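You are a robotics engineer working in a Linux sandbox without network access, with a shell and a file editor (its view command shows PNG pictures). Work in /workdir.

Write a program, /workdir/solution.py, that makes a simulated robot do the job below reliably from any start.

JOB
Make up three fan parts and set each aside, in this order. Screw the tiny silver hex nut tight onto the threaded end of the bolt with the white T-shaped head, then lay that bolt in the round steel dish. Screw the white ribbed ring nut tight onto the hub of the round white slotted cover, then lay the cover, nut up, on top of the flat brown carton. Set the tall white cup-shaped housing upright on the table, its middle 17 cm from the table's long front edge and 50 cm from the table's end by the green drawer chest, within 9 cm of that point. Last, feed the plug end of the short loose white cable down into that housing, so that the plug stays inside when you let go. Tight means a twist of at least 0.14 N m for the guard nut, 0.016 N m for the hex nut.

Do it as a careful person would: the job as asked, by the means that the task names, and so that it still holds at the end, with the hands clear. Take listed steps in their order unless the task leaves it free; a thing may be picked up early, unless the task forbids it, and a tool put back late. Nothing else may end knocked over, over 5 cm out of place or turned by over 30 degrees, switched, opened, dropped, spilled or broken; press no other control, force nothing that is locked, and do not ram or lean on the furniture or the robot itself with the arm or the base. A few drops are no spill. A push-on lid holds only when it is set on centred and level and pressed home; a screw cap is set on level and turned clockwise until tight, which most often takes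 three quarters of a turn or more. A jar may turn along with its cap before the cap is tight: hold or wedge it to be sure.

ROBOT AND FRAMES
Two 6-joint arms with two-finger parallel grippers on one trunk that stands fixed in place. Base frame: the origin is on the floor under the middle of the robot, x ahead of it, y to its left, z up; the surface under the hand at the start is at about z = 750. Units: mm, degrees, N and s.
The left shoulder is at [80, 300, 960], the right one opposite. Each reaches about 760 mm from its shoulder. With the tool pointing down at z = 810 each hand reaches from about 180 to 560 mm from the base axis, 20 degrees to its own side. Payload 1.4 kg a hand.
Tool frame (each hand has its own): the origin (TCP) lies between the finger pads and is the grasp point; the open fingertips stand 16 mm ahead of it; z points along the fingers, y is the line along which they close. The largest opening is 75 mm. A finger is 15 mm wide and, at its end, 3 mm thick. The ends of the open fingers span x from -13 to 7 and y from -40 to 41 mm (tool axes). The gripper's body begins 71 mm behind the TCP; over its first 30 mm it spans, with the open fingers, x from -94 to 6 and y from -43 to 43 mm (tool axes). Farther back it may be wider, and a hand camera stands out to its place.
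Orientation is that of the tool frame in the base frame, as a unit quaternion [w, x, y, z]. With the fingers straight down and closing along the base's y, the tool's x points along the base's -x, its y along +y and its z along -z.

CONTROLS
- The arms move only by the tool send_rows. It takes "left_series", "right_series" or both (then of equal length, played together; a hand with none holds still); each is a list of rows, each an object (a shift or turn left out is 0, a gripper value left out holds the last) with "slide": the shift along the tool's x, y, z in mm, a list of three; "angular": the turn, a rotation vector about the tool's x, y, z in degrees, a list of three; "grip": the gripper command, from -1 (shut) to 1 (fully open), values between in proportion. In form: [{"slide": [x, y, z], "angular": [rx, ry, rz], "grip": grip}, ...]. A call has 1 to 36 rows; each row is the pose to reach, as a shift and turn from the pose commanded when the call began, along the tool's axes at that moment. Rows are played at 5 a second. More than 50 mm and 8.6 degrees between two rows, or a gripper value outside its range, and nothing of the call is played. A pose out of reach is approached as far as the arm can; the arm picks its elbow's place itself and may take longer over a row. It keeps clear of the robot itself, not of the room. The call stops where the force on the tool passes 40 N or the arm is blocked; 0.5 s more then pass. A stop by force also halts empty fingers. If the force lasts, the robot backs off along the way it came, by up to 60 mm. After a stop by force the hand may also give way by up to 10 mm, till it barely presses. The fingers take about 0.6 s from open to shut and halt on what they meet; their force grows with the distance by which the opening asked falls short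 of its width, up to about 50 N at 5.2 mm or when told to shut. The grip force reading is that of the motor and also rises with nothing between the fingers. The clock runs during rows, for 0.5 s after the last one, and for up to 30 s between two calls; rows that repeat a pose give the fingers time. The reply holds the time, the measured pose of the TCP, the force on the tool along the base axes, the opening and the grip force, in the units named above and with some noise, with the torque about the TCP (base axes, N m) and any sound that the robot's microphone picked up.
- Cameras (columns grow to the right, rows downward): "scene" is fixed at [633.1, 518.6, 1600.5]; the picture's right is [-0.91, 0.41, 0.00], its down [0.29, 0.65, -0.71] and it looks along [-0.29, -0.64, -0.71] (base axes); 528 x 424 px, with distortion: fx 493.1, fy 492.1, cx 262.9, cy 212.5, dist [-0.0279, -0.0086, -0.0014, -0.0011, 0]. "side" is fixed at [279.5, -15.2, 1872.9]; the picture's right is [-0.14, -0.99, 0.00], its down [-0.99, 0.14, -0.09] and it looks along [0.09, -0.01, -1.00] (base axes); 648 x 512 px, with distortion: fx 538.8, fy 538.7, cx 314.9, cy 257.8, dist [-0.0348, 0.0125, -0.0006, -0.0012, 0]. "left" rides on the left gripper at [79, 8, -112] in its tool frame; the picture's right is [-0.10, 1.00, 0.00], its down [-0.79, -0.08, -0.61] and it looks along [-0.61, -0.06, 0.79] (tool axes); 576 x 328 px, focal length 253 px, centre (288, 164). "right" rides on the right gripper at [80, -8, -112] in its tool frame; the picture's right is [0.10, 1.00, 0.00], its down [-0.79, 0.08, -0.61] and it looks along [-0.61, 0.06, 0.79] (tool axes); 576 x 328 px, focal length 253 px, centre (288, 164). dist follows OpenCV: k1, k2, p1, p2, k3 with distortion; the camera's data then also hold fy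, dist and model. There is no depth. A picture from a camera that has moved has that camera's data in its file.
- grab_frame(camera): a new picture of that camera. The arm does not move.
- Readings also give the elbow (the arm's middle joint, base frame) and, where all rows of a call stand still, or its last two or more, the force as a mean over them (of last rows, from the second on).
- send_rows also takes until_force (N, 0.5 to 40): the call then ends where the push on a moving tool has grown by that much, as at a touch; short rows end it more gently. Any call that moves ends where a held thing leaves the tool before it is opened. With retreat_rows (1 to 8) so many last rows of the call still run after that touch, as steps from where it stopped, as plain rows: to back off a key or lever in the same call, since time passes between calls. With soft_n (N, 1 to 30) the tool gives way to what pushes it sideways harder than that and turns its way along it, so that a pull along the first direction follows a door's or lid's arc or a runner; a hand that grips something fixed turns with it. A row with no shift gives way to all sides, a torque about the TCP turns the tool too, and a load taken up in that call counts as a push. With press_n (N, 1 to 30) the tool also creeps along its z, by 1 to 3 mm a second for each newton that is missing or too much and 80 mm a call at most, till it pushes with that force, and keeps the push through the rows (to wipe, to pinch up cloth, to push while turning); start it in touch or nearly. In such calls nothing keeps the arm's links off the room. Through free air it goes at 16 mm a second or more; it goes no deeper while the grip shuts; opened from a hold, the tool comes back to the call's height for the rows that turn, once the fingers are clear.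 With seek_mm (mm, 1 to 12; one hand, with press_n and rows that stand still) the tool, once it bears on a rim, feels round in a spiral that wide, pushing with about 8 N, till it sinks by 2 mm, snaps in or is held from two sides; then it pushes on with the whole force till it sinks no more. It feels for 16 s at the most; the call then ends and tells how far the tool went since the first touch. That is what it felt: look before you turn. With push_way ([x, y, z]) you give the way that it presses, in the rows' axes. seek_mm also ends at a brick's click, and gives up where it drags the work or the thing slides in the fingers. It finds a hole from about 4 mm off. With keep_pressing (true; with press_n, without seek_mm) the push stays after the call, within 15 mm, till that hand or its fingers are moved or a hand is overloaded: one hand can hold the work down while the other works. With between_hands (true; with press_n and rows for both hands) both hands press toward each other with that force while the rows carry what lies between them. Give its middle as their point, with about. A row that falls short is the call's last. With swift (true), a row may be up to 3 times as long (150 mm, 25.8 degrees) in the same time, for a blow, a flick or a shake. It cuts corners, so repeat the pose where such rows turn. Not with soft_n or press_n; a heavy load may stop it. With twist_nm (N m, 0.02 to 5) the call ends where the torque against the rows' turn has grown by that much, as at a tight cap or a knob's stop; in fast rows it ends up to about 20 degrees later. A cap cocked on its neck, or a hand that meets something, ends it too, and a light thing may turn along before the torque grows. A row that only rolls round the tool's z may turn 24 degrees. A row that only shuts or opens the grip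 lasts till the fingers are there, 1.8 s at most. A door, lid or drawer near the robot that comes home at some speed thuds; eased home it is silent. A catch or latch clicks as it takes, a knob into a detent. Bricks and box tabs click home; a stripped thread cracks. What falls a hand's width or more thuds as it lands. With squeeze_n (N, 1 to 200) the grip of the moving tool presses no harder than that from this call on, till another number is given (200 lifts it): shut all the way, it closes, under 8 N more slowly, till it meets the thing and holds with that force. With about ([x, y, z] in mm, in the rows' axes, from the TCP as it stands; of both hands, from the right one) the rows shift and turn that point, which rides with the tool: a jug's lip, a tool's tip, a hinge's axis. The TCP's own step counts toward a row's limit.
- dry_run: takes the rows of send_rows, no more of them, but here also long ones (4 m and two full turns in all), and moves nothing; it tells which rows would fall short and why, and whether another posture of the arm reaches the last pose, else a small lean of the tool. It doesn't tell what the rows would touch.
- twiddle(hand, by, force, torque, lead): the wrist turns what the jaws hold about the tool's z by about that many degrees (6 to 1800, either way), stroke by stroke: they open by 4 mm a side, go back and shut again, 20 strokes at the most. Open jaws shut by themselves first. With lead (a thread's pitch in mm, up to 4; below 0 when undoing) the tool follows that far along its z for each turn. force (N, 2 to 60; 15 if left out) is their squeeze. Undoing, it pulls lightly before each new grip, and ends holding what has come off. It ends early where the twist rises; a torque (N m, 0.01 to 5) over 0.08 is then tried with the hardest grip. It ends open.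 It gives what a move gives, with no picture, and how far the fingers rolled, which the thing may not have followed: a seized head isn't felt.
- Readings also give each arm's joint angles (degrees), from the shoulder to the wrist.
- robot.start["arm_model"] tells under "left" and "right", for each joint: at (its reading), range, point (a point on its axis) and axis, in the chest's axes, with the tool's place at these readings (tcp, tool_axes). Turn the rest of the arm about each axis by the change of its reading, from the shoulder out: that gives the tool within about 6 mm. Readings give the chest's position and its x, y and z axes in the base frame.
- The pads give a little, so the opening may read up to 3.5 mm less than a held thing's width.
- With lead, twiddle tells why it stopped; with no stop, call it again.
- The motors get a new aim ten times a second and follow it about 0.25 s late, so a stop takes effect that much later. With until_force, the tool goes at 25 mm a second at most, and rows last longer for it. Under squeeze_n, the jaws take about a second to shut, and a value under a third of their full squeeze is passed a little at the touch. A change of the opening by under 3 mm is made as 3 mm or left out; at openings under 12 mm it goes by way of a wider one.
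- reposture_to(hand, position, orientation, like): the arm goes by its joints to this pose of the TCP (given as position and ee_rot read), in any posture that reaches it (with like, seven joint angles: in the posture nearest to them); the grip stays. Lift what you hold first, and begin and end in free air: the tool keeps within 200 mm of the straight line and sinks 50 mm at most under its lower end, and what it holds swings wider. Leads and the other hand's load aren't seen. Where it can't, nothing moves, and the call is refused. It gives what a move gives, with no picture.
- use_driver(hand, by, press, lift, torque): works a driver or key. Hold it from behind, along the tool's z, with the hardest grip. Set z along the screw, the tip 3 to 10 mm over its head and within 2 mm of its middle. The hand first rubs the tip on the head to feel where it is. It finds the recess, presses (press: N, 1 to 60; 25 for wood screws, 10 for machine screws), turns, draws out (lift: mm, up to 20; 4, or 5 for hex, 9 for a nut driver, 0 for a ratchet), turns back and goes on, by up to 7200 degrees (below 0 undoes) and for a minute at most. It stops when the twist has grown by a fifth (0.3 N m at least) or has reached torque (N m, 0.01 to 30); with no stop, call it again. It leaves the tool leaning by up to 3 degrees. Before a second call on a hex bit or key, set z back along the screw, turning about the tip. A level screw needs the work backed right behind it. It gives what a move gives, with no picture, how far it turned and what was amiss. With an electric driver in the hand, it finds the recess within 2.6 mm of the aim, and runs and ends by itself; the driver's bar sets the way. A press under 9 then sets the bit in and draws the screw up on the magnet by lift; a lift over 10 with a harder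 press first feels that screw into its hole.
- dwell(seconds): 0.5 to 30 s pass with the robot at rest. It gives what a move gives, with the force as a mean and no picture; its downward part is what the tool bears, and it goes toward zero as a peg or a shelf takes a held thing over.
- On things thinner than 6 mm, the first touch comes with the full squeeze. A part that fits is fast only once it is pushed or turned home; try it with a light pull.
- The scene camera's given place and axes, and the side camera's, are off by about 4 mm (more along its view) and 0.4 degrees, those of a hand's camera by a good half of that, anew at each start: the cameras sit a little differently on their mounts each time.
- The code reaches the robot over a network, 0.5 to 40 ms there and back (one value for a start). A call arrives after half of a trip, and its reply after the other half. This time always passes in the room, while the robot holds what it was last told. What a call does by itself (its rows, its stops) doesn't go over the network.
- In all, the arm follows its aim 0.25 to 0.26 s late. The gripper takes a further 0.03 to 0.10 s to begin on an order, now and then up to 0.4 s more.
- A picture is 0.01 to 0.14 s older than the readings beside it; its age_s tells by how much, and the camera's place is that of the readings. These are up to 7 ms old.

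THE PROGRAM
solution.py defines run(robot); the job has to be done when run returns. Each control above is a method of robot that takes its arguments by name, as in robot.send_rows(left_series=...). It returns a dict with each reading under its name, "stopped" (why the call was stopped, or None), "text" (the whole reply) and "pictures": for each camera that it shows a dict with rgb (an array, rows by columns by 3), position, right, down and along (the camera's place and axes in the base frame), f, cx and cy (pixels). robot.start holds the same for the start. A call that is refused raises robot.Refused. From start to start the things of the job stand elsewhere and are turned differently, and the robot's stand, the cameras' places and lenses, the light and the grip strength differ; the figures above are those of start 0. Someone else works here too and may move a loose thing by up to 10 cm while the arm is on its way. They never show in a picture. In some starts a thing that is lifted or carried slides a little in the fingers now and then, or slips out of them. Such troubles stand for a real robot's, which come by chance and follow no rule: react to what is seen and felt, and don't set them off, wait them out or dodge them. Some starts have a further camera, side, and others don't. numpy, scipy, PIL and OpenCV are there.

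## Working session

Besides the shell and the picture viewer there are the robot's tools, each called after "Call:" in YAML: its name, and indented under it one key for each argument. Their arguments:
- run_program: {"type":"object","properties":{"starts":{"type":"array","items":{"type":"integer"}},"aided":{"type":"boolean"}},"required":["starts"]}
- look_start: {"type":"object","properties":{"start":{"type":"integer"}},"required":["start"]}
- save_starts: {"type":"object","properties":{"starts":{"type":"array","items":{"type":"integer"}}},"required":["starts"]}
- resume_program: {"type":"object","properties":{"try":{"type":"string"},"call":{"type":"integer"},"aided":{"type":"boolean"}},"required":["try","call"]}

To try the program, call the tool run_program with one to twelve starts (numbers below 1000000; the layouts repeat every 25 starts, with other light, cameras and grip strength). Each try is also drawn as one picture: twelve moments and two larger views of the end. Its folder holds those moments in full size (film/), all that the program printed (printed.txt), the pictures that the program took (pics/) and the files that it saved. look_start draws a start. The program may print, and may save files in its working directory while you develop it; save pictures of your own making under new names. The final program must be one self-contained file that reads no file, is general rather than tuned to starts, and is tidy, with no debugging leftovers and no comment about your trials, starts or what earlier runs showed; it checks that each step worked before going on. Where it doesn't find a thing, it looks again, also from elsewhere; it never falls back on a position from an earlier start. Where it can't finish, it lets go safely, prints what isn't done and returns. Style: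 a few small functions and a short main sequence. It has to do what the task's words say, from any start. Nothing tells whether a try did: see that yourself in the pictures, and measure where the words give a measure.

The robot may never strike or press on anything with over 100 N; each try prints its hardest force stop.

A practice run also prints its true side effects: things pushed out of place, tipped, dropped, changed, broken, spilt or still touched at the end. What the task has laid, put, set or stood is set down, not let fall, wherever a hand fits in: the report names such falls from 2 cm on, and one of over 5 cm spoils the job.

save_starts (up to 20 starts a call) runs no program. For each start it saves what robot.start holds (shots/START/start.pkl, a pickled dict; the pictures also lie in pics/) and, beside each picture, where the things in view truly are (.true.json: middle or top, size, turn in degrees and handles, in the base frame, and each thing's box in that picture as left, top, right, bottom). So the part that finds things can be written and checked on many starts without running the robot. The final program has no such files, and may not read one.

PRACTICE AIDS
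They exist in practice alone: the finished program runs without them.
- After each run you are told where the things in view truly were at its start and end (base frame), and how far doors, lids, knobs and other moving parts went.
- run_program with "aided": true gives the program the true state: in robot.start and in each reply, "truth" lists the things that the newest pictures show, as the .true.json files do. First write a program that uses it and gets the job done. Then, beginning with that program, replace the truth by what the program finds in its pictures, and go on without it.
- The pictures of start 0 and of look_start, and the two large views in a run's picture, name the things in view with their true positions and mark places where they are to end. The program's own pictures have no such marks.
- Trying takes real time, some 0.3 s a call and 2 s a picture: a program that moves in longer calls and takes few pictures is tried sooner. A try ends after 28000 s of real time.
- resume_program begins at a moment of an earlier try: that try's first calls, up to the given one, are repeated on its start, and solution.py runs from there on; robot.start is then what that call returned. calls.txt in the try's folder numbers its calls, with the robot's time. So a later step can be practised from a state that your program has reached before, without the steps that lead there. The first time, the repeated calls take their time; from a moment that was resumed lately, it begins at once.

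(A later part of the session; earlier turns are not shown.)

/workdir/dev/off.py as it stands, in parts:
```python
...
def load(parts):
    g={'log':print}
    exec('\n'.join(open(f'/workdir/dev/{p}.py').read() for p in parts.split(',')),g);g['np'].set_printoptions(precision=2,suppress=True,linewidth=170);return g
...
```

Call:
run_program:
  starts: [2,12,10,5,0,14]
  aided: true

```text
start 2: the program ran to its end; ended at 438 s after 230 calls; force stops 0; side effects: phone cable is still touched; picture: runs/023_start2/film.png
truly, at the start (base frame, mm): wing bolt middle [360.0, 41.0, 755.0], turned 0.0 degrees; steel screw dish top [620.0, 0.0, 751.0], turned -90.0 degrees; front cover middle [346.0, -174.0, 765.0], turned -155.0 degrees; flat carton middle [400.0, 190.0, 775.0], turned 0.0 degrees; motor cowl middle [596.0, -222.0, 831.0], turned -150.0 degrees; table's front leaf top [360.0, -30.0, 750.0], turned -90.0 degrees; cable plug middle [455.0, -260.0, 753.0], turned 102.0 degrees; white cable middle [387.0, -238.0, 754.0]; pliers middle [351.0, 362.0, 758.0], turned 0.0 degrees; insulating tape middle [540.0, 310.0, 759.0], turned -90.0 degrees; crank wheel middle [359.0, -532.0, 785.0], turned to 0.0 degrees (shut 0.0, open 360.0); hex nut middle [360.0, -70.0, 753.0], turned -90.0 degrees; paint brush middle [610.0, 405.0, 757.0], turned 7.0 degrees; guard nut middle [440.0, -50.0, 757.0], turned -90.0 degrees; fan motor middle [363.0, -573.0, 789.0], turned -90.0 degrees; black wire middle [658.0, -554.0, 753.0]
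truly, at the end (base frame, mm): wing bolt middle [360.0, 41.0, 755.0], turned 0.0 degrees; steel screw dish top [620.0, 0.0, 751.0], turned -90.0 degrees; front cover middle [376.0, 183.0, 813.0], turned -173.0 degrees; flat carton middle [400.0, 190.0, 775.0], turned 0.0 degrees; motor cowl middle [448.0, -60.0, 831.0], turned -146.0 degrees; table's front leaf top [360.0, -30.0, 750.0], turned -90.0 degrees; cable plug middle [341.0, -315.0, 970.0], turned -35.0 degrees; white cable middle [357.0, -338.0, 1047.0]; pliers middle [351.0, 362.0, 758.0], turned 0.0 degrees; guard nut middle [381.0, 184.0, 826.0], turned -101.0 degrees; crank wheel middle [359.0, -532.0, 785.0], turned to 0.0 degrees (shut 0.0, open 360.0); insulating tape middle [540.0, 310.0, 759.0], turned -90.0 degrees; fan motor middle [363.0, -573.0, 789.0], turned -90.0 degrees; white motor lead middle [330.0, -604.0, 762.0]; paint brush middle [610.0, 405.0, 757.0], turned 7.0 degrees; yellow motor lead middle [328.0, -603.0, 758.0]
truly, parts that move: crank wheel turns from 0 (shut) to 360 (open) degrees: 0 at the start, 0 to 0 on the way, 0 at the end; motor shaft turns from 0 (shut) to 360 (open) degrees: -0.1 at the start, -0.1 to -0.1 on the way, -0.1 at the end

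start 12: the program ran to its end; ended at 482 s after 256 calls; force stops 0; side effects: phone cable is still touched; picture: runs/023_start12/film.png
truly, at the start (base frame, mm): wing bolt middle [410.0, -9.0, 755.0], turned 0.0 degrees; steel screw dish top [670.0, -50.0, 751.0], turned -90.0 degrees; front cover middle [482.0, -225.0, 765.0], turned 180.0 degrees; flat carton middle [450.0, 140.0, 775.0], turned 0.0 degrees; motor cowl middle [646.0, -272.0, 831.0], turned -150.0 degrees; table's front leaf top [410.0, -80.0, 750.0], turned -90.0 degrees; cable plug middle [385.0, -491.0, 753.0], turned 108.0 degrees; pliers middle [401.0, 312.0, 758.0], turned 0.0 degrees; white cable middle [344.0, -402.0, 752.0]; hex nut middle [410.0, -120.0, 753.0], turned -90.0 degrees; insulating tape middle [590.0, 260.0, 759.0], turned -90.0 degrees; guard nut middle [490.0, -100.0, 757.0], turned -90.0 degrees; crank wheel middle [409.0, -582.0, 785.0], turned to 0.0 degrees (shut 0.0, open 360.0); paint brush middle [660.0, 355.0, 757.0], turned 7.0 degrees; fan motor middle [413.0, -623.0, 789.0], turned -90.0 degrees; yellow motor lead middle [378.0, -653.0, 758.0]
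truly, at the end (base frame, mm): wing bolt middle [410.0, -9.0, 755.0], turned 0.0 degrees; steel screw dish top [670.0, -50.0, 751.0], turned -90.0 degrees; front cover middle [367.0, 138.0, 813.0], turned 157.0 degrees; flat carton middle [450.0, 140.0, 775.0], turned 0.0 degrees; motor cowl middle [493.0, -107.0, 831.0], turned -140.0 degrees; table's front leaf top [410.0, -80.0, 750.0], turned -90.0 degrees; cable plug middle [357.0, -281.0, 960.0], turned -96.0 degrees; white cable middle [357.0, -297.0, 1055.0]; pliers middle [401.0, 312.0, 758.0], turned 0.0 degrees; guard nut middle [372.0, 136.0, 826.0], turned -96.0 degrees; crank wheel middle [409.0, -582.0, 785.0], turned to 0.0 degrees (shut 0.0, open 360.0); hex nut middle [410.0, -120.0, 753.0], turned -90.0 degrees; insulating tape middle [590.0, 260.0, 759.0], turned -90.0 degrees
truly, parts that move: crank wheel turns from 0 (shut) to 360 (open) degrees: 0 at the start, 0 to 0 on the way, 0 at the end; motor shaft turns from 0 (shut) to 360 (open) degrees: -0.1 at the start, -0.1 to -0.1 on the way, -0.1 at the end

start 10: the program ran to its end; ended at 200 s after 106 calls; force stops 0; side effects: phone cable is still touched; picture: runs/023_start10/film.png
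truly, at the start (base frame, mm): wing bolt middle [360.0, 41.0, 755.0], turned 0.0 degrees; steel screw dish top [620.0, 0.0, 751.0], turned -90.0 degrees; front cover middle [313.0, -215.0, 765.0], turned -103.0 degrees; flat carton middle [400.0, 190.0, 775.0], turned 0.0 degrees; motor cowl middle [596.0, -222.0, 831.0], turned -150.0 degrees; table's front leaf top [360.0, -30.0, 750.0], turned -90.0 degrees; cable plug middle [444.0, -388.0, 753.0], turned 104.0 degrees; white cable middle [410.0, -296.0, 752.0]; pliers middle [351.0, 362.0, 758.0], turned 0.0 degrees; insulating tape middle [540.0, 310.0, 759.0], turned -90.0 degrees; crank wheel middle [359.0, -532.0, 785.0], turned to 0.0 degrees (shut 0.0, open 360.0); hex nut middle [360.0, -70.0, 753.0], turned -90.0 degrees; paint brush middle [610.0, 405.0, 757.0], turned 7.0 degrees; guard nut middle [440.0, -50.0, 757.0], turned -90.0 degrees; fan motor middle [363.0, -573.0, 789.0], turned -90.0 degrees; swing knob middle [667.0, -489.0, 758.0], turned -113.0 degrees
truly, at the end (base frame, mm): wing bolt middle [360.0, 41.0, 755.0], turned 0.0 degrees; steel screw dish top [620.0, 0.0, 751.0], turned -90.0 degrees; front cover middle [313.0, -215.0, 765.0], turned -103.0 degrees; flat carton middle [400.0, 190.0, 775.0], turned 0.0 degrees; motor cowl middle [596.0, -222.0, 831.0], turned -150.0 degrees; table's front leaf top [360.0, -30.0, 750.0], turned -90.0 degrees; cable plug middle [346.0, -279.0, 959.0], turned -95.0 degrees; white cable middle [346.0, -297.0, 1054.0]; pliers middle [351.0, 362.0, 758.0], turned 0.0 degrees; crank wheel middle [359.0, -532.0, 785.0], turned to 0.0 degrees (shut 0.0, open 360.0); insulating tape middle [540.0, 310.0, 759.0], turned -90.0 degrees; fan motor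 middle [363.0, -573.0, 789.0], turned -90.0 degrees; paint brush middle [610.0, 405.0, 757.0], turned 7.0 degrees; hex nut middle [360.0, -70.0, 753.0], turned -90.0 degrees; white motor lead middle [330.0, -604.0, 762.0]; yellow motor lead middle [328.0, -603.0, 758.0]
truly, parts that move: crank wheel turns from 0 (shut) to 360 (open) degrees: 0 at the start, 0 to 0 on the way, 0 at the end; motor shaft turns from 0 (shut) to 360 (open) degrees: -0.1 at the start, -0.1 to -0.1 on the way, -0.1 at the end

start 5: the program ran to its end; ended at 202 s after 106 calls; force stops 0; side effects: phone cable is still touched; picture: runs/023_start5/film.png
truly, at the start (base frame, mm): wing bolt middle [360.0, 91.0, 755.0], turned 0.0 degrees; steel screw dish top [620.0, 50.0, 751.0], turned -90.0 degrees; front cover middle [401.0, -139.0, 765.0], turned -110.0 degrees; flat carton middle [400.0, 240.0, 775.0], turned 0.0 degrees; motor cowl middle [596.0, -172.0, 831.0], turned -150.0 degrees; table's front leaf top [360.0, 20.0, 750.0], turned -90.0 degrees; cable plug middle [279.0, -165.0, 753.0], turned 116.0 degrees; pliers middle [351.0, 412.0, 758.0], turned 0.0 degrees; insulating tape middle [540.0, 360.0, 759.0], turned -90.0 degrees; crank wheel middle [359.0, -482.0, 785.0], turned to 0.0 degrees (shut 0.0, open 360.0); fan motor middle [363.0, -523.0, 789.0], turned -90.0 degrees; paint brush middle [610.0, 455.0, 757.0], turned 7.0 degrees; white cable middle [226.0, -84.0, 743.0]; swing knob middle [667.0, -439.0, 758.0], turned -113.0 degrees; guard nut middle [440.0, 0.0, 757.0], turned -90.0 degrees; motor shaft middle [400.0, -634.0, 789.0], turned to -0.1 degrees (shut 0.0, open 360.0)
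truly, at the end (base frame, mm): wing bolt middle [360.0, 91.0, 755.0], turned 0.0 degrees; steel screw dish top [620.0, 50.0, 751.0], turned -90.0 degrees; front cover middle [401.0, -139.0, 765.0], turned -110.0 degrees; flat carton middle [400.0, 240.0, 775.0], turned 0.0 degrees; motor cowl middle [596.0, -172.0, 831.0], turned -150.0 degrees; table's front leaf top [360.0, 20.0, 750.0], turned -90.0 degrees; cable plug middle [350.0, -286.0, 1107.0], turned -93.0 degrees; white cable middle [348.0, -380.0, 1079.0]; pliers middle [351.0, 412.0, 758.0], turned 0.0 degrees; crank wheel middle [359.0, -482.0, 785.0], turned to 0.0 degrees (shut 0.0, open 360.0); insulating tape middle [540.0, 360.0, 759.0], turned -90.0 degrees; fan motor middle [363.0, -523.0, 789.0], turned -90.0 degrees; white motor lead middle [330.0, -554.0, 762.0]; yellow motor lead middle [328.0, -553.0, 758.0]; red motor lead middle [338.0, -556.0, 758.0]; blue motor lead middle [330.0, -559.0, 754.0]
truly, parts that move: crank wheel turns from 0 (shut) to 360 (open) degrees: 0 at the start, 0 to 0 on the way, 0 at the end; motor shaft turns from 0 (shut) to 360 (open) degrees: -0.1 at the start, -0.1 to -0.1 on the way, -0.1 at the end

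start 0: the program ran to its end; ended at 382 s after 155 calls; force stops 0; side effects: wing bolt is still touched; picture: runs/023_start0/film.png
truly, at the start (base frame, mm): wing bolt middle [310.0, 41.0, 755.0], turned 0.0 degrees; steel screw dish top [570.0, 0.0, 751.0], turned -90.0 degrees; front cover middle [343.0, -184.0, 765.0], turned -136.0 degrees; flat carton middle [350.0, 190.0, 775.0], turned 0.0 degrees; motor cowl middle [546.0, -222.0, 831.0], turned -150.0 degrees; table's front leaf top [310.0, -30.0, 750.0], turned -90.0 degrees; cable plug middle [387.0, -392.0, 753.0], turned 80.0 degrees; white cable middle [393.0, -294.0, 752.0]; insulating tape middle [490.0, 310.0, 759.0], turned -90.0 degrees; pliers middle [301.0, 362.0, 758.0], turned 0.0 degrees; paint brush middle [560.0, 405.0, 757.0], turned 7.0 degrees; crank wheel middle [309.0, -532.0, 785.0], turned to 0.0 degrees (shut 0.0, open 360.0); hex nut middle [310.0, -70.0, 753.0], turned -90.0 degrees; guard nut middle [390.0, -50.0, 757.0], turned -90.0 degrees; fan motor middle [313.0, -573.0, 789.0], turned -90.0 degrees; swing knob middle [617.0, -489.0, 758.0], turned -113.0 degrees
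truly, at the end (base frame, mm): wing bolt middle [262.0, -133.0, 868.0], turned 22.0 degrees; steel screw dish top [570.0, 0.0, 751.0], turned -90.0 degrees; front cover middle [343.0, -184.0, 765.0], turned -136.0 degrees; flat carton middle [350.0, 190.0, 775.0], turned 0.0 degrees; motor cowl middle [546.0, -222.0, 831.0], turned -150.0 degrees; table's front leaf top [310.0, -30.0, 750.0], turned -90.0 degrees; cable plug middle [387.0, -392.0, 753.0], turned 80.0 degrees; hex nut middle [265.0, -141.0, 885.0], turned 145.0 degrees; guard nut middle [390.0, -50.0, 757.0], turned -90.0 degrees; white cable middle [393.0, -294.0, 752.0]; steel screw dish middle [570.0, 0.0, 760.0], turned -90.0 degrees; crank wheel middle [309.0, -532.0, 785.0], turned to 0.0 degrees (shut 0.0, open 360.0)
truly, parts that move: crank wheel turns from 0 (shut) to 360 (open) degrees: 0 at the start, 0 to 0 on the way, 0 at the end; motor shaft turns from 0 (shut) to 360 (open) degrees: -0.1 at the start, -0.1 to -0.1 on the way, -0.1 at the end

start 14: the program ran to its end; ended at 368 s after 147 calls; force stops 0; side effects: wing bolt is still touched; tilt nut is still touched; picture: runs/023_start14/film.png
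truly, at the start (base frame, mm): wing bolt middle [360.0, 141.0, 755.0], turned 0.0 degrees; steel screw dish top [620.0, 100.0, 751.0], turned -90.0 degrees; front cover middle [390.0, -73.0, 765.0], turned -5.0 degrees; flat carton middle [400.0, 290.0, 775.0], turned 0.0 degrees; motor cowl middle [596.0, -122.0, 831.0], turned -150.0 degrees; table's front leaf top [360.0, 70.0, 750.0], turned -90.0 degrees; cable plug middle [279.0, -210.0, 753.0], turned 116.0 degrees; crank wheel middle [359.0, -432.0, 785.0], turned to 0.0 degrees (shut 0.0, open 360.0); fan motor middle [363.0, -473.0, 789.0], turned -90.0 degrees; pliers middle [351.0, 462.0, 758.0], turned 0.0 degrees; insulating tape middle [540.0, 410.0, 759.0], turned -90.0 degrees; white motor lead middle [330.0, -504.0, 762.0]; yellow motor lead middle [328.0, -503.0, 758.0]; white cable middle [226.0, -129.0, 743.0]; guard nut middle [440.0, 50.0, 757.0], turned -90.0 degrees; motor shaft middle [400.0, -584.0, 789.0], turned to -0.1 degrees (shut 0.0, open 360.0)
truly, at the end (base frame, mm): wing bolt middle [309.0, -139.0, 867.0], turned 29.0 degrees; steel screw dish top [620.0, 100.0, 751.0], turned -90.0 degrees; front cover middle [390.0, -73.0, 765.0], turned -5.0 degrees; flat carton middle [400.0, 290.0, 775.0], turned 0.0 degrees; motor cowl middle [596.0, -122.0, 831.0], turned -150.0 degrees; table's front leaf top [360.0, 70.0, 750.0], turned -90.0 degrees; cable plug middle [279.0, -210.0, 753.0], turned 116.0 degrees; hex nut middle [314.0, -148.0, 883.0], turned -106.0 degrees; white cable middle [226.0, -129.0, 743.0]; guard nut middle [440.0, 50.0, 757.0], turned -90.0 degrees; crank wheel middle [359.0, -432.0, 785.0], turned to 0.0 degrees (shut 0.0, open 360.0); fan motor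 middle [363.0, -473.0, 789.0], turned -90.0 degrees; steel screw dish middle [620.0, 100.0, 760.0], turned -90.0 degrees; swing knob middle [667.0, -389.0, 758.0], turned -113.0 degrees
truly, parts that move: crank wheel turns from 0 (shut) to 360 (open) degrees: 0 at the start, 0 to 0 on the way, 0 at the end; motor shaft turns from 0 (shut) to 360 (open) degrees: -0.1 at the start, -0.1 to -0.1 on the way, -0.1 at the end
```

```bash
cd /workdir/runs; grep -v located 023_start0/out.txt | tail -n +9 | cut -c1-260; echo; grep -v located 023_start14/out.txt | tail -n +9 | cut -c1-260
```

```text
[74 123s] plug [ 364.85 -388.78  754.  ] 81.5 0.93
[74 123s] layout 0
[77 159s] bolt [287.45  52.56 761.  ] 270.0 0.63
[81 169s] landed [-0.32  0.76  1.78]
[82 170s] holding bolt 32.0
[86 181s] hex nut [287.61 -72.04 754.7 ] 0.0 0.91
[91 194s] landed [ 0.32  0.5  -2.35]
[92 195s] holding hex nut 9.6
[94 202s] station [ 239. -120.  870.] 80
[104 224s] shank [ 3.92 -1.5  -2.21] 26.900709043021454 [ 0.87 -0.91 -0.24] [array([1.73, 2.17]), array([0.05, 2.1 ]), array([-1.09, -0.12]), array([ 1.08, -0.97])]
[104 224s] hex nut's face [286.04 -71.61 755.  ] 0 0.52
[106 231s] nut [ 3.75  0.   14.26] [ 2.61 -0.    9.56] [ 0.03  0.04 -6.13]
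[107 233s] pressed [-2.2   0.07 -1.04] ([275.0, -135.0, 894.0], -80.0, 15) ([268.0, -130.0, 871.0], 22.0, 18)
[109 241s] turned [ 1.63  0.64 -0.1 ] ([271.0, -134.0, 890.0], -178.0, 15) ([269.0, -128.0, 868.0], 23.0, 17)
[110 244s] pulled [ 2.08  0.52 -1.34] ([273.0, -138.0, 905.0], -179.0, 15) ([271.0, -133.0, 883.0], 23.0, 13)
[115 256s] regrip 0 10.0 [2.37 0.42 2.03] ([273.0, -136.0, 898.0], -179.0, 15) ([271.0, -130.0, 877.0], 23.0, 15)
[120 272s] regrip 180 10.0 [ 2.26 -0.2   2.14] ([273.0, -136.0, 898.0], 1.0, 15) ([271.0, -130.0, 876.0], 23.0, 15)
[125 288s] regrip 360 10.0 [ 2.14 -0.7   1.82] ([273.0, -135.0, 897.0], -179.0, 15) ([271.0, -130.0, 876.0], 24.0, 15)
[130 303s] regrip 540 10.4 [ 2.77 -2.43  2.29] ([273.0, -135.0, 895.0], 1.0, 15) ([271.0, -130.0, 875.0], 23.0, 16)
[135 319s] regrip 720 10.0 [ 2.33 -1.76  1.64] ([272.0, -134.0, 893.0], -179.0, 16) ([270.0, -129.0, 873.0], 24.0, 16)
[140 335s] regrip 900 10.0 [ 3.07 -0.69  2.77] ([272.0, -134.0, 892.0], 1.0, 16) ([270.0, -129.0, 872.0], 24.0, 16)
[145 350s] regrip 1080 11.2 [ 3.15 -1.96  3.72] ([273.0, -134.0, 891.0], -158.0, 18) ([270.0, -129.0, 872.0], 24.0, 18)
[150 366s] regrip 1260 10.0 [ 3.53 -2.66  3.41] ([272.0, -135.0, 888.0], 60.0, 21) ([270.0, -129.0, 870.0], 24.0, 21)
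[155 382s] regrip 1440 0.0 [-11.22  -2.21   3.27] ([265.0, -141.0, 885.0], 145.0, 27) ([262.0, -133.0, 868.0], 22.0, 27)
[155 382s] Traceback (most recent call last):
  File "solution.py", line 1306, in run
    try: _main(REC)
         ~~~~~^^^^^
  File "solution.py", line 1263, in run
    fit_hex_nut(b);lay_bolt_in_dish(b);log(tr('hex nut'),tr('wing bolt'),tr('steel screw dish'))
    ~~~~~~~~~~~^^^
  File "solution.py", line 1071, in fit_hex_nut
    run_hex_nut_down(bench, shank)
    ~~~~~~~~~~~~~~~~^^^^^^^^^^^^^^
  File "solution.py", line 1047, in run_hex_nut_down
    raise Trouble("the fingers missed the hex nut on the bolt")
<run_path>.Trouble: the fingers missed the hex nut on the bolt


[74 125s] plug [ 279.99 -204.23  754.  ] 117.0 0.98
[74 125s] layout 14
[76 159s] bolt [359.47 157.66 761.  ] 270.0 0.83
[80 168s] landed [-0.72  0.67  0.98]
[81 170s] holding bolt 31.6
[85 182s] hex nut [359.7   32.66 754.7 ] 30.0 0.9
[89 191s] landed [-0.97 -1.46 -2.69]
[90 193s] holding hex nut 10.8
[92 200s] station [ 311. -120.  870.] 80
[102 222s] shank [ 0.71 -0.65 -2.48] 28.301711039665634 [ 0.92 -0.51 -0.16] [array([0.97, 0.75]), array([-0.48,  2.01]), array([-0.85, -0.01]), array([ 0.76, -0.64])]
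[102 222s] hex nut's face [361.74  33.94 755.  ] 0 0.36
[103 226s] nut [ 2.24  0.   14.46] [4.65 0.   9.72] [ 0.02 -0.07 -5.97]
[104 228s] pressed [-0.4  -0.73  0.13] ([321.0, -140.0, 895.0], -87.0, 17) ([317.0, -134.0, 873.0], 31.0, 19)
[106 236s] turned [0.66 1.29 0.54] ([320.0, -138.0, 889.0], 112.0, 18) ([316.0, -132.0, 868.0], 31.0, 20)
[107 238s] pulled [ 1.58  1.26 -0.47] ([322.0, -141.0, 902.0], 112.0, 18) ([318.0, -136.0, 880.0], 31.0, 17)
[112 251s] regrip 0 10.0 [-0.18 -0.87  1.29] ([321.0, -140.0, 895.0], 112.0, 19) ([317.0, -134.0, 873.0], 31.0, 18)
[117 267s] regrip 180 10.0 [-0.19 -0.8   1.87] ([320.0, -140.0, 894.0], -68.0, 19) ([317.0, -134.0, 873.0], 31.0, 19)
[122 283s] regrip 360 10.0 [ 0.27 -1.73  2.31] ([320.0, -139.0, 892.0], 113.0, 19) ([316.0, -133.0, 872.0], 31.0, 19)
[127 299s] regrip 540 10.0 [-0.48 -0.34  2.26] ([320.0, -138.0, 890.0], -68.0, 19) ([316.0, -132.0, 870.0], 31.0, 19)
[132 315s] regrip 720 10.0 [ 0.82 -1.66  3.43] ([320.0, -139.0, 889.0], 110.0, 21) ([316.0, -133.0, 870.0], 31.0, 21)
[137 331s] regrip 900 10.0 [-0.71 -1.16  3.59] ([322.0, -143.0, 886.0], -125.0, 30) ([316.0, -134.0, 868.0], 32.0, 30)
[142 351s] regrip 1080 10.0 [-19.89  -0.35   3.18] ([313.0, -149.0, 883.0], 13.0, 32) ([308.0, -140.0, 867.0], 29.0, 32)
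[147 368s] regrip 1260 0.0 [-5.55 -1.45  1.84] ([314.0, -148.0, 883.0], -106.0, 32) ([309.0, -139.0, 867.0], 29.0, 32)
[147 368s] Traceback (most recent call last):
  File "solution.py", line 1306, in run
    try: _main(REC)
         ~~~~~^^^^^
  File "solution.py", line 1263, in run
    fit_hex_nut(b);lay_bolt_in_dish(b);log(tr('hex nut'),tr('wing bolt'),tr('steel screw dish'))
    ~~~~~~~~~~~^^^
  File "solution.py", line 1071, in fit_hex_nut
    run_hex_nut_down(bench, shank)
    ~~~~~~~~~~~~~~~~^^^^^^^^^^^^^^
  File "solution.py", line 1047, in run_hex_nut_down
    raise Trouble("the fingers missed the hex nut on the bolt")
<run_path>.Trouble: the fingers missed the hex nut on the bolt
```

```bash
cd /workdir/dev; cat > calls2.py <<'E'
from off import *
import numpy as np
np.set_printoptions(precision=1,suppress=True,linewidth=220)
run,a,b=sys.argv[1],int(sys.argv[2]),int(sys.argv[3]);names=sys.argv[4:]
st,calls=pickle.load(open(f'/workdir/runs/{run}/rec.pkl','rb'))
for i,(n,k,d) in enumerate(calls[a-1:b],a):
    T={t['name']:t for t in d.get('truth',[])}
    tt=[(T[x].get('centre'),T[x].get('yaw'),T[x].get('tilt')) for x in names if x in T]
    if n=='send_rows':
        h='left' if 'left_series' in k else 'right'
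        print(i,h[0],len(k[h+'_series']),round(d['time']),'L',np.array(d['left_position']),d['left_grip_width'],'R',np.array(d['right_position']),d['right_grip_width'],np.array(d[h+'_ft_force']),d['stopped'] or '',*tt)
    else:print(i,n,k,*tt)
E
python3 calls2.py 023_start14 102 147 'hex nut' 'wing bolt' | sed 's/\.0,/,/g;s/\.0\]/]/g' | cut -c1-200
```

```text
102 grab_frame {'camera': 'right'} ([325, -146, 933], -106, 16) ([317, -134, 875], 31, 16)
103 r 15 226 L [ 314.4 -123.2  863. ] 31.6 R [ 323.8 -142.   914.8] 10.8 [ 1.7  0.7 -0.1]  ([322, -140, 903], -106, 16) ([317, -134, 875], 31, 16)
104 r 9 228 L [ 313.7 -122.5  861. ] 31.6 R [ 323.1 -140.3  906.6] 9.7 [ 0.3 -1.   2.8]  ([321, -140, 895], -87, 17) ([317, -134, 873], 31, 19)
105 r 11 231 L [ 313.9 -120.2  856.2] 31.6 R [ 324.5 -140.1  901.9] 9.7 [3.6 1.5 1.1]  ([321, -138, 890], -68, 18) ([318, -131, 868], 32, 20)
106 r 23 236 L [ 312.9 -120.4  856.1] 31.6 R [ 321.4 -138.7  900. ] 9.7 [3.6 0.5 1.7]  ([320, -138, 889], 112, 18) ([316, -132, 868], 31, 20)
107 r 10 238 L [ 315.4 -124.5  867.3] 31.6 R [ 322.2 -142.4  913.1] 9.7 [-0.4  2.5 -3. ]  ([322, -141, 902], 112, 18) ([318, -136, 880], 31, 17)
108 r 8 240 L [ 313.9 -122.5  861.6] 31.6 R [ 321.6 -139.9  906.2] 9.7 [ 1.6 -1.1  1.6]  ([321, -140, 896], 112, 18) ([317, -134, 874], 31, 18)
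109 r 5 242 L [ 313.9 -122.5  861.6] 31.6 R [ 321.5 -139.9  906.2] 24.6 [-0.1  0.1  0.9]  ([321, -140, 896], 112, 18) ([317, -134, 874], 31, 18)
110 r 23 247 L [ 313.2 -123.   861.1] 31.6 R [ 324.5 -138.8  903.2] 24.6 [3.9 1.7 1.5]  ([319, -141, 895], 111, 18) ([316, -134, 873], 31, 18)
111 r 5 249 L [ 313.1 -123.   861.1] 31.6 R [ 325.1 -138.8  903.4] 24.6 [ 0.9  0.4 -0.2]  ([319, -141, 895], 111, 18) ([316, -135, 873], 31, 18)
112 r 5 251 L [ 314.2 -122.5  861. ] 31.6 R [ 322.8 -139.7  903.6] 10.0 [2.6 0.8 0.5]  ([321, -140, 895], 112, 19) ([317, -134, 873], 31, 18)
113 r 23 256 L [ 313.8 -122.5  860.7] 31.6 R [ 322.3 -141.1  900.2] 10.0 [4.3 1.  0.9]  ([320, -140, 894], -68, 18) ([317, -134, 873], 31, 19)
114 r 5 258 L [ 313.8 -122.5  860.7] 31.6 R [ 322.6 -141.1  900.1] 24.8 [4.3 0.5 0.5]  ([321, -140, 894], -68, 19) ([317, -134, 873], 31, 18)
115 r 23 263 L [ 313.1 -122.4  860.5] 31.6 R [ 324.3 -139.1  901.8] 24.8 [4.2 0.9 0.9]  ([320, -140, 894], -68, 19) ([316, -134, 873], 31, 19)
116 r 5 265 L [ 312.8 -122.5  860.5] 31.6 R [ 325.1 -137.8  902.5] 24.8 [3.7 1.1 1.4]  ([319, -140, 894], -68, 19) ([316, -134, 873], 31, 19)
117 r 5 267 L [ 313.5 -122.1  860.5] 31.6 R [ 322.2 -139.2  902.4] 10.0 [-1.  -0.4  0.1]  ([320, -140, 894], -68, 19) ([317, -134, 873], 31, 19)
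118 r 23 272 L [ 313.7 -121.8  859.5] 31.6 R [ 322.5 -140.9  899.1] 10.0 [6.1 1.4 1.3]  ([321, -139, 892], 112, 18) ([317, -133, 872], 31, 19)
119 r 5 274 L [ 313.7 -121.9  859.6] 31.6 R [ 321.6 -140.9  898.9] 24.8 [-2.4 -0.5 -0.4]  ([321, -139, 893], 112, 19) ([317, -133, 872], 31, 19)
120 r 23 279 L [ 312.7 -122.1  859.4] 31.6 R [ 323.9 -138.5  899.4] 24.8 [ 0.8  0.4 -0.7]  ([319, -140, 892], 117, 19) ([315, -134, 871], 31, 19)
121 r 5 281 L [ 312.5 -122.3  859.5] 31.6 R [ 325.2 -137.9  900.4] 24.8 [ 0.4  1.7 -0.2]  ([319, -140, 892], 117, 19) ([315, -134, 871], 31, 19)
122 r 5 283 L [ 313.4 -121.7  859.5] 31.6 R [ 322.2 -139.8  900.6] 10.0 [0.7 1.  0.3]  ([320, -139, 892], 113, 19) ([316, -133, 872], 31, 19)
123 r 23 288 L [ 313.3 -121.4  859. ] 31.6 R [ 322.1 -139.9  897.7] 10.0 [ 4.5 -0.3  0.4]  ([320, -138, 891], -68, 18) ([317, -132, 871], 31, 19)
124 r 5 290 L [ 313.3 -121.5  859.1] 31.6 R [ 321.8 -140.6  897. ] 25.1 [3.  0.5 0.5]  ([320, -138, 891], -68, 19) ([317, -133, 871], 31, 19)
125 r 23 295 L [ 312.3 -121.6  858.4] 31.6 R [ 324.2 -138.   899. ] 24.8 [4.3 0.8 2. ]  ([319, -139, 890], -64, 19) ([315, -133, 870], 31, 19)
126 r 5 297 L [ 312.  -121.8  858.4] 31.6 R [ 324.3 -136.8  899.5] 24.8 [3.2 0.4 0.8]  ([318, -139, 891], -64, 19) ([315, -133, 870], 31, 19)
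127 r 5 299 L [ 312.8 -121.   858.3] 31.6 R [ 321.7 -137.7  899.7] 10.0 [2.7 0.6 0.8]  ([320, -138, 890], -68, 19) ([316, -132, 870], 31, 19)
128 r 23 304 L [ 312.7 -120.9  858.1] 31.6 R [ 321.8 -140.6  896.4] 10.0 [-1.1 -0.8  1.2]  ([320, -138, 890], 112, 18) ([317, -132, 870], 31, 19)
129 r 5 306 L [ 312.7 -121.   858.2] 31.6 R [ 321.7 -140.3  895.6] 24.8 [3.1 1.6 0.6]  ([320, -138, 890], 112, 19) ([317, -132, 870], 31, 19)
130 r 23 311 L [ 311.3 -122.   858.7] 31.6 R [ 323.8 -137.8  898.1] 24.8 [4.4 0.7 1. ]  ([317, -141, 890], 97, 21) ([314, -134, 871], 31, 21)
131 r 5 313 L [ 311.2 -122.   858.4] 31.6 R [ 323.3 -137.5  897.8] 25.1 [ 2.7 -0.2  0.8]  ([317, -141, 890], 97, 21) ([313, -134, 870], 31, 21)
132 r 5 315 L [ 313.2 -120.6  858. ] 31.6 R [ 321.4 -138.8  897.9] 10.0 [-0.4 -2.2 -0.2]  ([320, -139, 889], 110, 21) ([316, -133, 870], 31, 21)
133 r 23 320 L [ 312.6 -120.3  857.3] 31.6 R [ 322.  -139.1  894.5] 10.0 [ 1.3 -1.  -0.3]  ([321, -138, 888], -68, 21) ([317, -132, 869], 31, 21)
134 r 5 322 L [ 312.7 -120.3  857.4] 31.6 R [ 321.7 -139.4  894.3] 25.1 [3.6 1.7 1.1]  ([321, -138, 888], -67, 21) ([317, -132, 869], 31, 21)
135 r 23 327 L [ 310.3 -121.4  857.7] 31.6 R [ 324.7 -135.2  896.4] 25.1 [ 1.4  0.9 -0.4]  ([319, -144, 886], -118, 30) ([314, -136, 869], 31, 30)
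136 r 5 329 L [ 310.5 -121.3  857.8] 31.6 R [ 322.8 -136.5  897. ] 25.1 [-0.7 -1.1 -0.7]  ([320, -144, 886], -118, 30) ([314, -136, 869], 31, 30)
137 r 5 331 L [ 312.1 -120.1  857.3] 31.6 R [ 321.2 -137.2  897.2] 10.0 [0.6 0.3 0.4]  ([322, -143, 886], -125, 30) ([316, -134, 868], 32, 30)
138 r 23 336 L [ 312.6 -119.3  856.2] 31.6 R [ 325.5 -145.4  889.7] 10.0 [ 7.  -1.   0.4]  ([323, -140, 885], 50, 28) ([318, -132, 867], 31, 28)
139 r 5 338 L [ 312.7 -119.4  856.3] 31.6 R [ 325.3 -145.8  889.4] 24.8 [-0.9 -0.7  0.4]  ([323, -140, 885], 50, 28) ([318, -132, 867], 31, 28)
140 r 23 343 L [ 305.9 -122.9  855.6] 31.6 R [ 328.7 -131.4  896.5] 24.8 [3.6 1.6 0.4]  ([314, -148, 883], -5, 32) ([309, -139, 866], 29, 32)
141 r 5 345 L [ 306.2 -122.8  855.7] 31.6 R [ 324.7 -132.1  896.3] 24.8 [1.3 1.5 0.4]  ([314, -147, 883], 15, 32) ([309, -138, 866], 29, 32)
142 r 5 351 L [ 304.6 -123.9  856.2] 31.6 R [ 329.8 -131.2  896.6] 10.0 [ 1.6  1.1 -0.6]  ([313, -149, 883], 13, 32) ([308, -140, 867], 29, 32)
143 r 23 356 L [ 310.5 -121.6  857.2] 31.6 R [ 326.1 -132.4  893.1] 0.0 [5.1 1.8 0.3]  ([321, -145, 884], 23, 32) ([315, -136, 868], 31, 32)
144 r 5 359 L [ 305.5 -124.5  857.4] 31.6 R [ 330.8 -131.1  893.3] 24.8 [2.6 1.4 0.1]  ([314, -149, 884], 21, 32) ([308, -140, 868], 29, 32)
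145 r 23 364 L [ 303.2 -125.3  856.4] 31.6 R [ 328.1 -136.5  898.5] 24.8 [4.8 1.8 1.6]  ([310, -150, 883], -120, 32) ([305, -141, 867], 28, 32)
146 r 5 366 L [ 303.2 -125.2  856.2] 31.6 R [ 327.  -136.5  898.7] 24.8 [ 1.8  0.3 -0.4]  ([310, -150, 883], -110, 32) ([305, -141, 867], 28, 32)
147 r 5 368 L [ 306.3 -123.4  856.3] 31.6 R [ 319.7 -139.1  897.7] 0.0 [ 0.1 -1.   0.6]  ([314, -148, 883], -106, 32) ([309, -139, 867], 29, 32)
```

```bash
cd /workdir/dev; python3 pics.py 023_start14:-4 023_start0:-4 cols=4 crop=168,120,408,328 zoom=1.6 g=0.7
```

```text
(no output)
```

View /workdir/v/a.png

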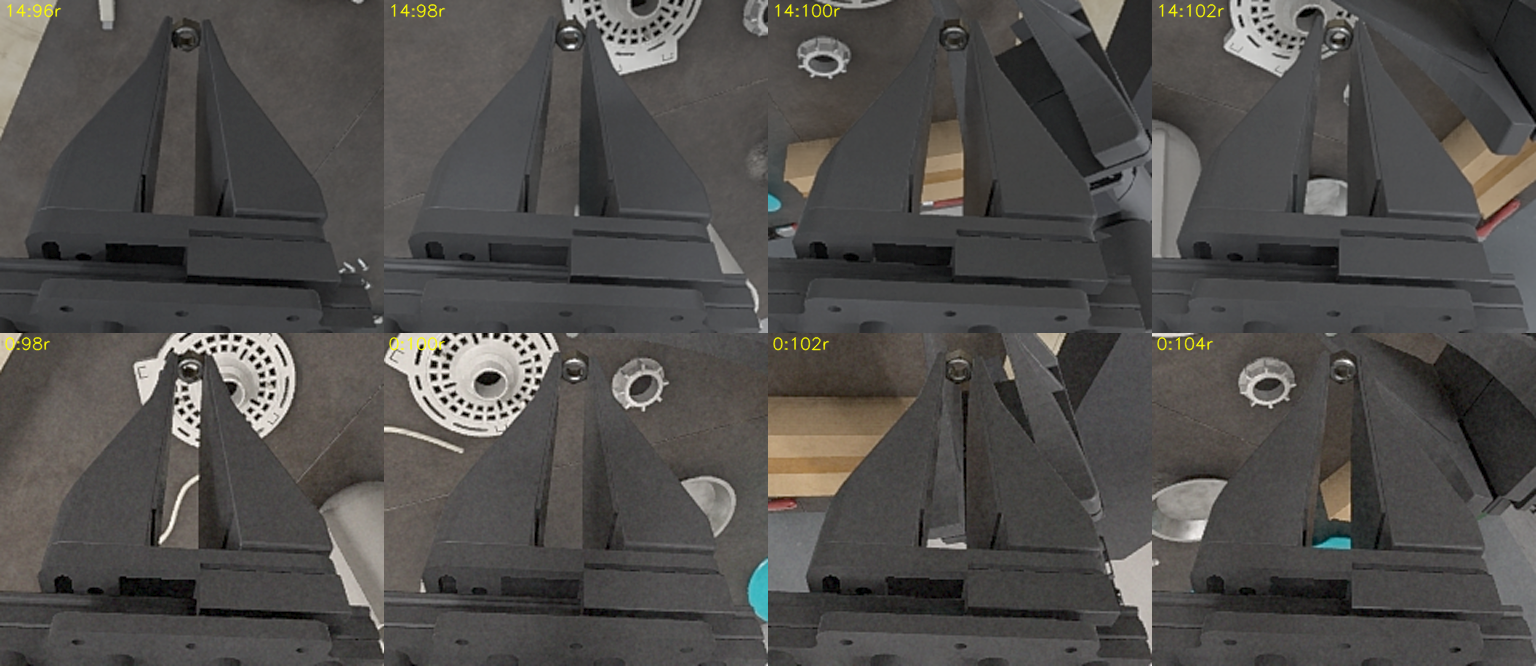

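```bash
cd /workdir/runs; grep -v located 023_start2/out.txt | tail -n +11 | sed 's/\.0,/,/g;s/\.0\]/]/g' | cut -c1-190
```

```text
[76 160s] housing [ 594.65 -215.65  898.  ] 203.0 0.66
[78 163s] cover [ 347.35 -169.17  762.  ] 0 0.85
[80 167s] ring nut [432.79 -50.48 763.5 ] 38.5 0.8
[84 176s] landed [-1.84 -1.17 -2.03]
[85 178s] holding ring nut 45.1
[86 178s] ring nut [431.1  -52.23 763.5 ] 31.5 0.73
[89 184s] cover [ 349.4 -169.8  762. ] 0 0.67
[90 188s] above [-0.64 -0.31 -7.77] [ 0.7  0.4 -0.2] -0.03 ([353, -167, 796], -31, 1) ([346, -174, 765], -155, 0)
[91 192s] on [-3.7   0.13  1.01] [-1.5 -0.8  5.7] 0.0 ([356, -166, 788], -31, 1) ([346, -174, 765], -155, 0)
[93 198s] turned [-2.49  4.71  6.23] [-0.2  1.   5.8] 0.05 ([354, -172, 783], 148, 0) ([349, -174, 765], -156, 0)
[97 202s] lifted [  4.23   2.38 -16.15] [ 0.9  1.6 -3.2] 0.0 ([348, -178, 804], 148, 1) ([344, -180, 787], -156, 1)
[97 202s] cover [ 348.84 -166.86  762.  ] 0 0.58
[97 202s] cover [ 348.09 -166.42  762.  ] 0 0.61
[102 213s] cover [ 352.92 -171.47  762.  ] 0 0.71
[104 218s] regrip 0 44.8 0.05 [-0.47  0.29 -2.99] ([358, -176, 783], 148, 0) ([354, -178, 765], -157, 0)
[107 222s]     30 0.06 -15.0 [-3.1 -1.  10.5] ([358, -176, 783], 118, 0) ([354, -178, 765], -157, 0)
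[108 224s]     60 0.03 -15.0 [-2.5 -2.2 10.4] ([358, -176, 783], 87, 0) ([354, -178, 765], -157, 0)
[109 225s]     90 0.07 -15.0 [ 0.3 -0.7  9.9] ([358, -176, 782], 57, 0) ([354, -178, 765], -157, 0)
[110 226s]     120 0.0 -15.0 [ 3.9  0.9 10.2] ([358, -176, 782], 26, 0) ([354, -178, 765], -157, 0)
[111 228s]     150 0.05 -15.0 [-2.8 -2.4  9.7] ([358, -176, 782], -5, 0) ([354, -178, 765], -157, 0)
[112 229s]     180 0.03 -15.0 [ 0.6 -2.  10.5] ([359, -175, 782], -35, 0) ([354, -176, 765], -158, 0)
[117 239s] cover [ 355.98 -170.37  762.  ] 0 0.7
[119 244s] regrip 180 44.4 0.07 [ 1.21 -0.21 -1.3 ] ([360, -174, 782], -36, 0) ([355, -176, 766], -159, 0)
[122 248s]     210 0.03 -16.5 [-4.4 -2.1  9.5] ([360, -174, 781], -66, 0) ([355, -176, 765], -159, 0)
[123 250s]     240 -0.03 -16.5 [-1.4  0.3  9.9] ([360, -174, 781], -96, 0) ([355, -176, 765], -159, 0)
[124 251s]     270 0.01 -16.5 [-1.2  0.6  8.7] ([360, -174, 781], -126, 0) ([355, -176, 765], -159, 0)
[125 252s]     300 0.01 -16.5 [ 3.6  1.2 10.5] ([360, -174, 781], -156, 0) ([355, -176, 765], -159, 0)
[126 254s]     330 0.04 -16.5 [4.6 0.5 9.7] ([360, -174, 780], 173, 0) ([355, -176, 765], -159, 0)
[127 255s]     360 0.02 -16.5 [ 3.5 -1.  12.6] ([360, -174, 780], 143, 0) ([355, -176, 765], -159, 0)
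[132 265s] cover [ 357.33 -169.88  762.  ] 0 0.71
[134 270s] regrip 360 44.0 0.06 [ 1.14 -0.62  0.09] ([361, -174, 780], 143, 0) ([356, -176, 765], -160, 0)
[137 274s]     390 0.02 -18.0 [-4.3 -2.6  9.8] ([361, -174, 780], 113, 0) ([356, -176, 765], -160, 0)
[138 276s]     420 0.01 -18.0 [-7.3 -2.2  9.6] ([361, -174, 780], 83, 0) ([356, -176, 765], -160, 0)
[139 277s]     450 0.01 -18.0 [0.8 0.  8.9] ([361, -174, 779], 53, 0) ([356, -176, 765], -160, 0)
[140 278s]     480 -0.01 -18.0 [ 2.5  1.8 10.4] ([361, -174, 779], 23, 0) ([357, -176, 765], -160, 0)
[141 280s]     510 0.0 -18.0 [ 5.3  2.8 10.5] ([361, -174, 779], -7, 0) ([357, -176, 765], -160, 0)
[142 281s]     540 0.04 -18.0 [ 3.9 -1.1 11.1] ([361, -174, 779], -38, 0) ([356, -176, 765], -160, 0)
[147 291s] cover [ 357.91 -169.78  762.  ] 0 0.72
[149 296s] regrip 540 44.0 0.05 [-1.36 -0.57  0.1 ] ([364, -173, 779], -39, 0) ([359, -175, 765], -161, 0)
[154 302s]     570 0.08 -29.5 [-0.7 -0.2 16.3] ([364, -173, 778], -68, 0) ([359, -175, 765], -161, 0)
[155 304s]     600 0.29 -29.5 [-3.4 -1.8 16.7] ([364, -175, 778], -97, 0) ([359, -176, 765], -170, 0)
[156 305s]     630 0.29 -29.5 [-0.8 -0.6 16.8] ([363, -175, 778], -127, 0) ([359, -173, 765], 162, 0)
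[162 317s] carton [382.46 191.28 800.  ] 0.0 0.93
[165 326s] cover [ 364.27 -168.86  762.  ] 0 0.81
[169 335s] landed [-0.44 -0.15  2.37]
[170 337s] holding cover 45.5
[174 347s] set down cover [ 0.33 -0.74  0.73 -0.21  0.38 -0.12] [-0.2  0.6  2.4]
[179 354s] cover [375.95 181.41 812.  ] 0 0.84
[179 354s] ([376, 183, 813], -173, 2) ([381, 184, 826], -101, 2)
[181 358s] housing [ 594.49 -215.5   898.  ] 218.5 0.65
[183 362s] housing [ 594.78 -216.12  898.  ] 203.0 0.64
[188 375s] landed [2.23 0.28 4.67]
[189 377s] holding housing 4.1
[193 386s] set down housing [-2.42 -3.96 -5.97 -1.06  1.28 -0.24] [1.1 1.8 6.4]
[198 394s] housing [447.33 -54.23 898.  ] 220.0 0.51
[198 394s] ([448, -60, 831], -146, 0)
[200 398s] plug [ 450.23 -255.57  754.  ] 103.0 0.97
[204 404s] plug [ 450.65 -255.8   754.  ] 104.5 0.96
[204 404s] 35 [ 309.79 -271.47  752.  ]
[204 404s] [np.float64(18.678361549162418), np.float64(-161.32163845083755)] 18.678361549162418
[209 416s] landed [-1.23 -0.2   0.12]
[210 418s] cable 2.2
[214 420s] 60 [ 320.55 -263.09  818.45] 2.2 ([443, -261, 756], 113, 33) ([377, -242, 786], None, None)
[218 424s] 0 [ 326.49 -329.25  924.94] 2.2 ([384, -343, 796], 63, 79) ([370, -323, 871], None, None)
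[222 428s] 45 [ 329.42 -329.78 1028.71] 2.2 ([400, -345, 922], 64, 77) ([384, -325, 993], None, None)
[226 432s] 80 [ 327.79 -330.19 1099.91] 2.2 ([395, -348, 1009], 62, 76) ([381, -327, 1078], None, None)
[230 438s] roll [ 328.3  -329.56 1100.6 ] 2.2 ([341, -315, 970], -35, 98) ([357, -338, 1047], None, None)
```

```bash
cd /workdir/runs; grep -v located 023_start12/out.txt | tail -n +11 | grep -v 's\]     ' | sed 's/\.0,/,/g;s/\.0\]/]/g' | cut -c1-190;grep 's\]     ' 023_start12/out.txt | tail -8| sed 's/\.0,/,/g;s/\.0\]/]/g'; tail -9 023_start5/out.txt | cut -c1-190; tail -6 023_start10/out.txt | cut -c1-190
```

```text
[76 157s] housing [ 636.41 -269.78  898.  ] 203.0 0.59
[78 161s] cover [ 475.27 -224.81  762.  ] 0 0.87
[80 164s] cover [ 476.44 -226.23  762.  ] 0 0.82
[85 176s] landed [-0.87 -0.49 -1.54]
[86 178s] holding cover 26.2
[90 186s] set down cover [-2.06 -0.63  0.01 -0.1   0.41 -0.32] [0.  0.6 3. ]
[95 194s] ring nut [ 477.41 -102.61  763.5 ] 0.0 0.8
[100 206s] landed [-0.07 -0.74 -0.83]
[101 208s] holding ring nut 44.5
[102 208s] ring nut [ 477.75 -102.55  763.5 ] 34.0 0.69
[105 214s] cover [ 455.55 -225.61  762.  ] 0 0.66
[106 218s] above [ 1.15 -0.01 -7.47] [-2.6 -1.4 -0.3] 0.03 ([465, -221, 796], -22, 0) ([461, -226, 765], 176, 0)
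[107 222s] on [-2.57 -0.48  0.58] [-2.4 -0.9  2.7] 0.01 ([469, -221, 788], -22, 1) ([461, -227, 765], 176, 0)
[109 229s] turned [-2.25  3.16  6.24] [4.1 0.5 4.5] 0.09 ([468, -227, 783], 161, 0) ([463, -226, 765], 175, 0)
[113 232s] lifted [  3.85   3.01 -14.62] [-0.4 -0.3 -2.1] 0.04 ([462, -229, 803], 160, 1) ([457, -228, 785], 175, 1)
[113 232s] cover [ 452.39 -223.99  762.  ] 0 0.53
[113 232s] cover [ 452.33 -224.09  762.  ] 0 0.54
[118 243s] cover [ 457.66 -224.18  762.  ] 0 0.7
[120 248s] regrip 0 43.8 0.1 [ 1.08  0.33 -3.25] ([467, -228, 784], 160, 0) ([462, -228, 766], 175, 0)
[135 271s] cover [ 458.9  -223.66  762.  ] 0 0.72
[137 276s] regrip 180 43.8 0.09 [ 0.65 -0.47 -2.01] ([469, -227, 782], -19, 0) ([464, -226, 765], 170, 0)
[152 299s] cover [ 459.18 -222.81  762.  ] 0 0.73
[154 304s] regrip 360 43.8 0.01 [0.57 0.61 0.27] ([469, -226, 780], 162, 0) ([464, -226, 765], 169, 0)
[170 328s] cover [ 459.6  -223.13  762.  ] 0 0.73
[172 333s] regrip 540 43.8 0.06 [1.4  0.43 1.17] ([469, -226, 779], -18, 0) ([464, -225, 765], 168, 0)
[188 358s] carton [424.51 138.99 800.  ] 0.0 0.92
[191 366s] cover [ 467.21 -225.16  762.  ] 0 0.76
[195 376s] landed [-1.7  -0.44 -0.41]
[196 377s] holding cover 44.5
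[200 387s] set down cover [ 0.22 -1.21 -0.33 -0.51 -0.11 -0.62] [-0.5  1.4  2.3]
[205 394s] cover [362.93 130.92 812.  ] 0 0.82
[205 394s] ([367, 138, 813], 157, 1) ([372, 136, 826], -96, 1)
[207 399s] housing [ 656.24 -271.86  898.  ] 201.5 0.58
[209 403s] housing [ 653.2  -269.35  898.  ] 223.0 0.43
[214 416s] landed [ 0.32 -0.46 -1.27]
[215 418s] holding housing 1.9
[219 427s] set down housing [-1.15 -0.71 -0.98 -0.14  0.31  0.14] [-0.4  1.   1.3]
[224 434s] housing [ 485.44 -104.72  898.  ] 1.5 0.51
[224 434s] ([493, -107, 831], -140, 0)
[226 439s] plug [ 373.13 -485.08  754.  ] 108.5 0.97
[230 446s] plug [ 372.9  -484.56  754.  ] 108.5 0.98
[230 446s] 35 [ 323.51 -319.59  752.  ]
[230 446s] [np.float64(82.97886031082214), np.float64(-97.02113968917784)] -97.02113968917784
[235 459s] landed [-2.12 -0.87  1.5 ]
[236 461s] cable 2.2
[240 464s] 60 [ 317.5  -330.65  819.76] 2.2 ([380, -481, 757], 110, 23) ([339, -398, 789], None, None)
[244 468s] 0 [ 329.28 -328.27  926.81] 2.2 ([283, -334, 768], 5, 89) ([301, -331, 863], None, None)
[248 472s] 45 [ 330.84 -330.62 1031.33] 2.2 ([344, -333, 857], -6, 91) ([341, -332, 957], None, None)
[252 476s] 80 [ 331.71 -330.69 1100.61] 2.2 ([386, -335, 934], -26, 91) ([369, -334, 1033], None, None)
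[256 482s] roll [ 330.9  -330.04 1102.15] 2.2 ([357, -281, 960], -96, 91) ([357, -297, 1055], None, None)
[162 314s]     450 0.15 -33.0 [-3.  -1.9 12.2] ([470, -227, 780], 73, 0) ([465, -226, 765], 168, 0)
[163 315s]     480 0.14 -33.0 [ 3.4 -0.2 12.7] ([470, -227, 779], 43, 0) ([465, -226, 765], 168, 0)
[164 317s]     510 0.15 -33.0 [ 4.3 -1.6 12.2] ([470, -227, 779], 13, 0) ([465, -226, 765], 168, 0)
[165 318s]     540 0.11 -33.0 [ 3.8 -2.3 14.2] ([470, -227, 779], -17, 0) ([465, -226, 765], 168, 0)
[179 342s]     570 0.01 -39.5 [-5.5 -0.2 14.1] ([470, -226, 779], -47, 0) ([465, -225, 765], 168, 0)
[180 343s]     600 0.19 -39.5 [-6.1 -0.6 12.9] ([470, -226, 778], -76, 0) ([465, -225, 765], 168, 0)
[181 344s]     630 0.26 -39.5 [-4.1 -0.1 13.3] ([471, -225, 778], -105, 0) ([467, -222, 765], 145, 0)
[182 346s]     660 0.22 -39.5 [ 5.2  0.6 13.9] ([480, -227, 778], -135, 0) ([478, -222, 765], 118, 0)
[80 165s] 9 [ 246.57 -114.04  752.  ]
[80 165s] [np.float64(79.0938473529227), np.float64(-100.90615264707733)] -100.90615264707733
[85 178s] landed [-0.02 -0.02 -0.74]
[86 180s] cable 2.3
[90 182s] 60 [ 251.71 -126.58  819.42] 2.3 ([280.0, -166.0, 805.0], 121.0, 87) ([231.0, -82.0, 792.0], None, None)
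[94 188s] 0 [ 329.63 -328.33  926.3 ] 2.3 ([290.0, -331.0, 913.0], 1.0, 97) ([387.0, -331.0, 899.0], None, None)
[98 193s] 45 [ 330.85 -331.87 1031.32] 2.3 ([317.0, -334.0, 994.0], 2.0, 99) ([394.0, -335.0, 1054.0], None, None)
[102 197s] 80 [ 328.59 -329.87 1098.92] 2.3 ([342.0, -333.0, 1060.0], 24.0, 95) ([361.0, -333.0, 1156.0], None, None)
[106 202s] roll [ 330.14 -328.87 1098.9 ] 2.3 ([350.0, -286.0, 1107.0], -93.0, 78) ([348.0, -380.0, 1079.0], None, None)
[86 179s] cable 2.2
[90 181s] 60 [ 395.44 -229.47  816.99] 2.2 ([440.0, -379.0, 756.0], 106.0, 20) ([405.0, -292.0, 785.0], None, None)
[94 186s] 0 [ 330.89 -329.71  926.36] 2.2 ([293.0, -311.0, 767.0], -57.0, 99) ([301.0, -323.0, 862.0], None, None)
[98 190s] 45 [ 329.4  -329.37 1031.09] 2.2 ([337.0, -330.0, 858.0], -3.0, 90) ([333.0, -329.0, 957.0], None, None)
[102 194s] 80 [ 329.1  -328.72 1101.67] 2.2 ([374.0, -328.0, 936.0], -18.0, 91) ([357.0, -328.0, 1035.0], None, None)
[106 200s] roll [ 329.56 -329.82 1101.47] 1.9 ([346.0, -279.0, 959.0], -95.0, 91) ([346.0, -297.0, 1054.0], None, None)
```

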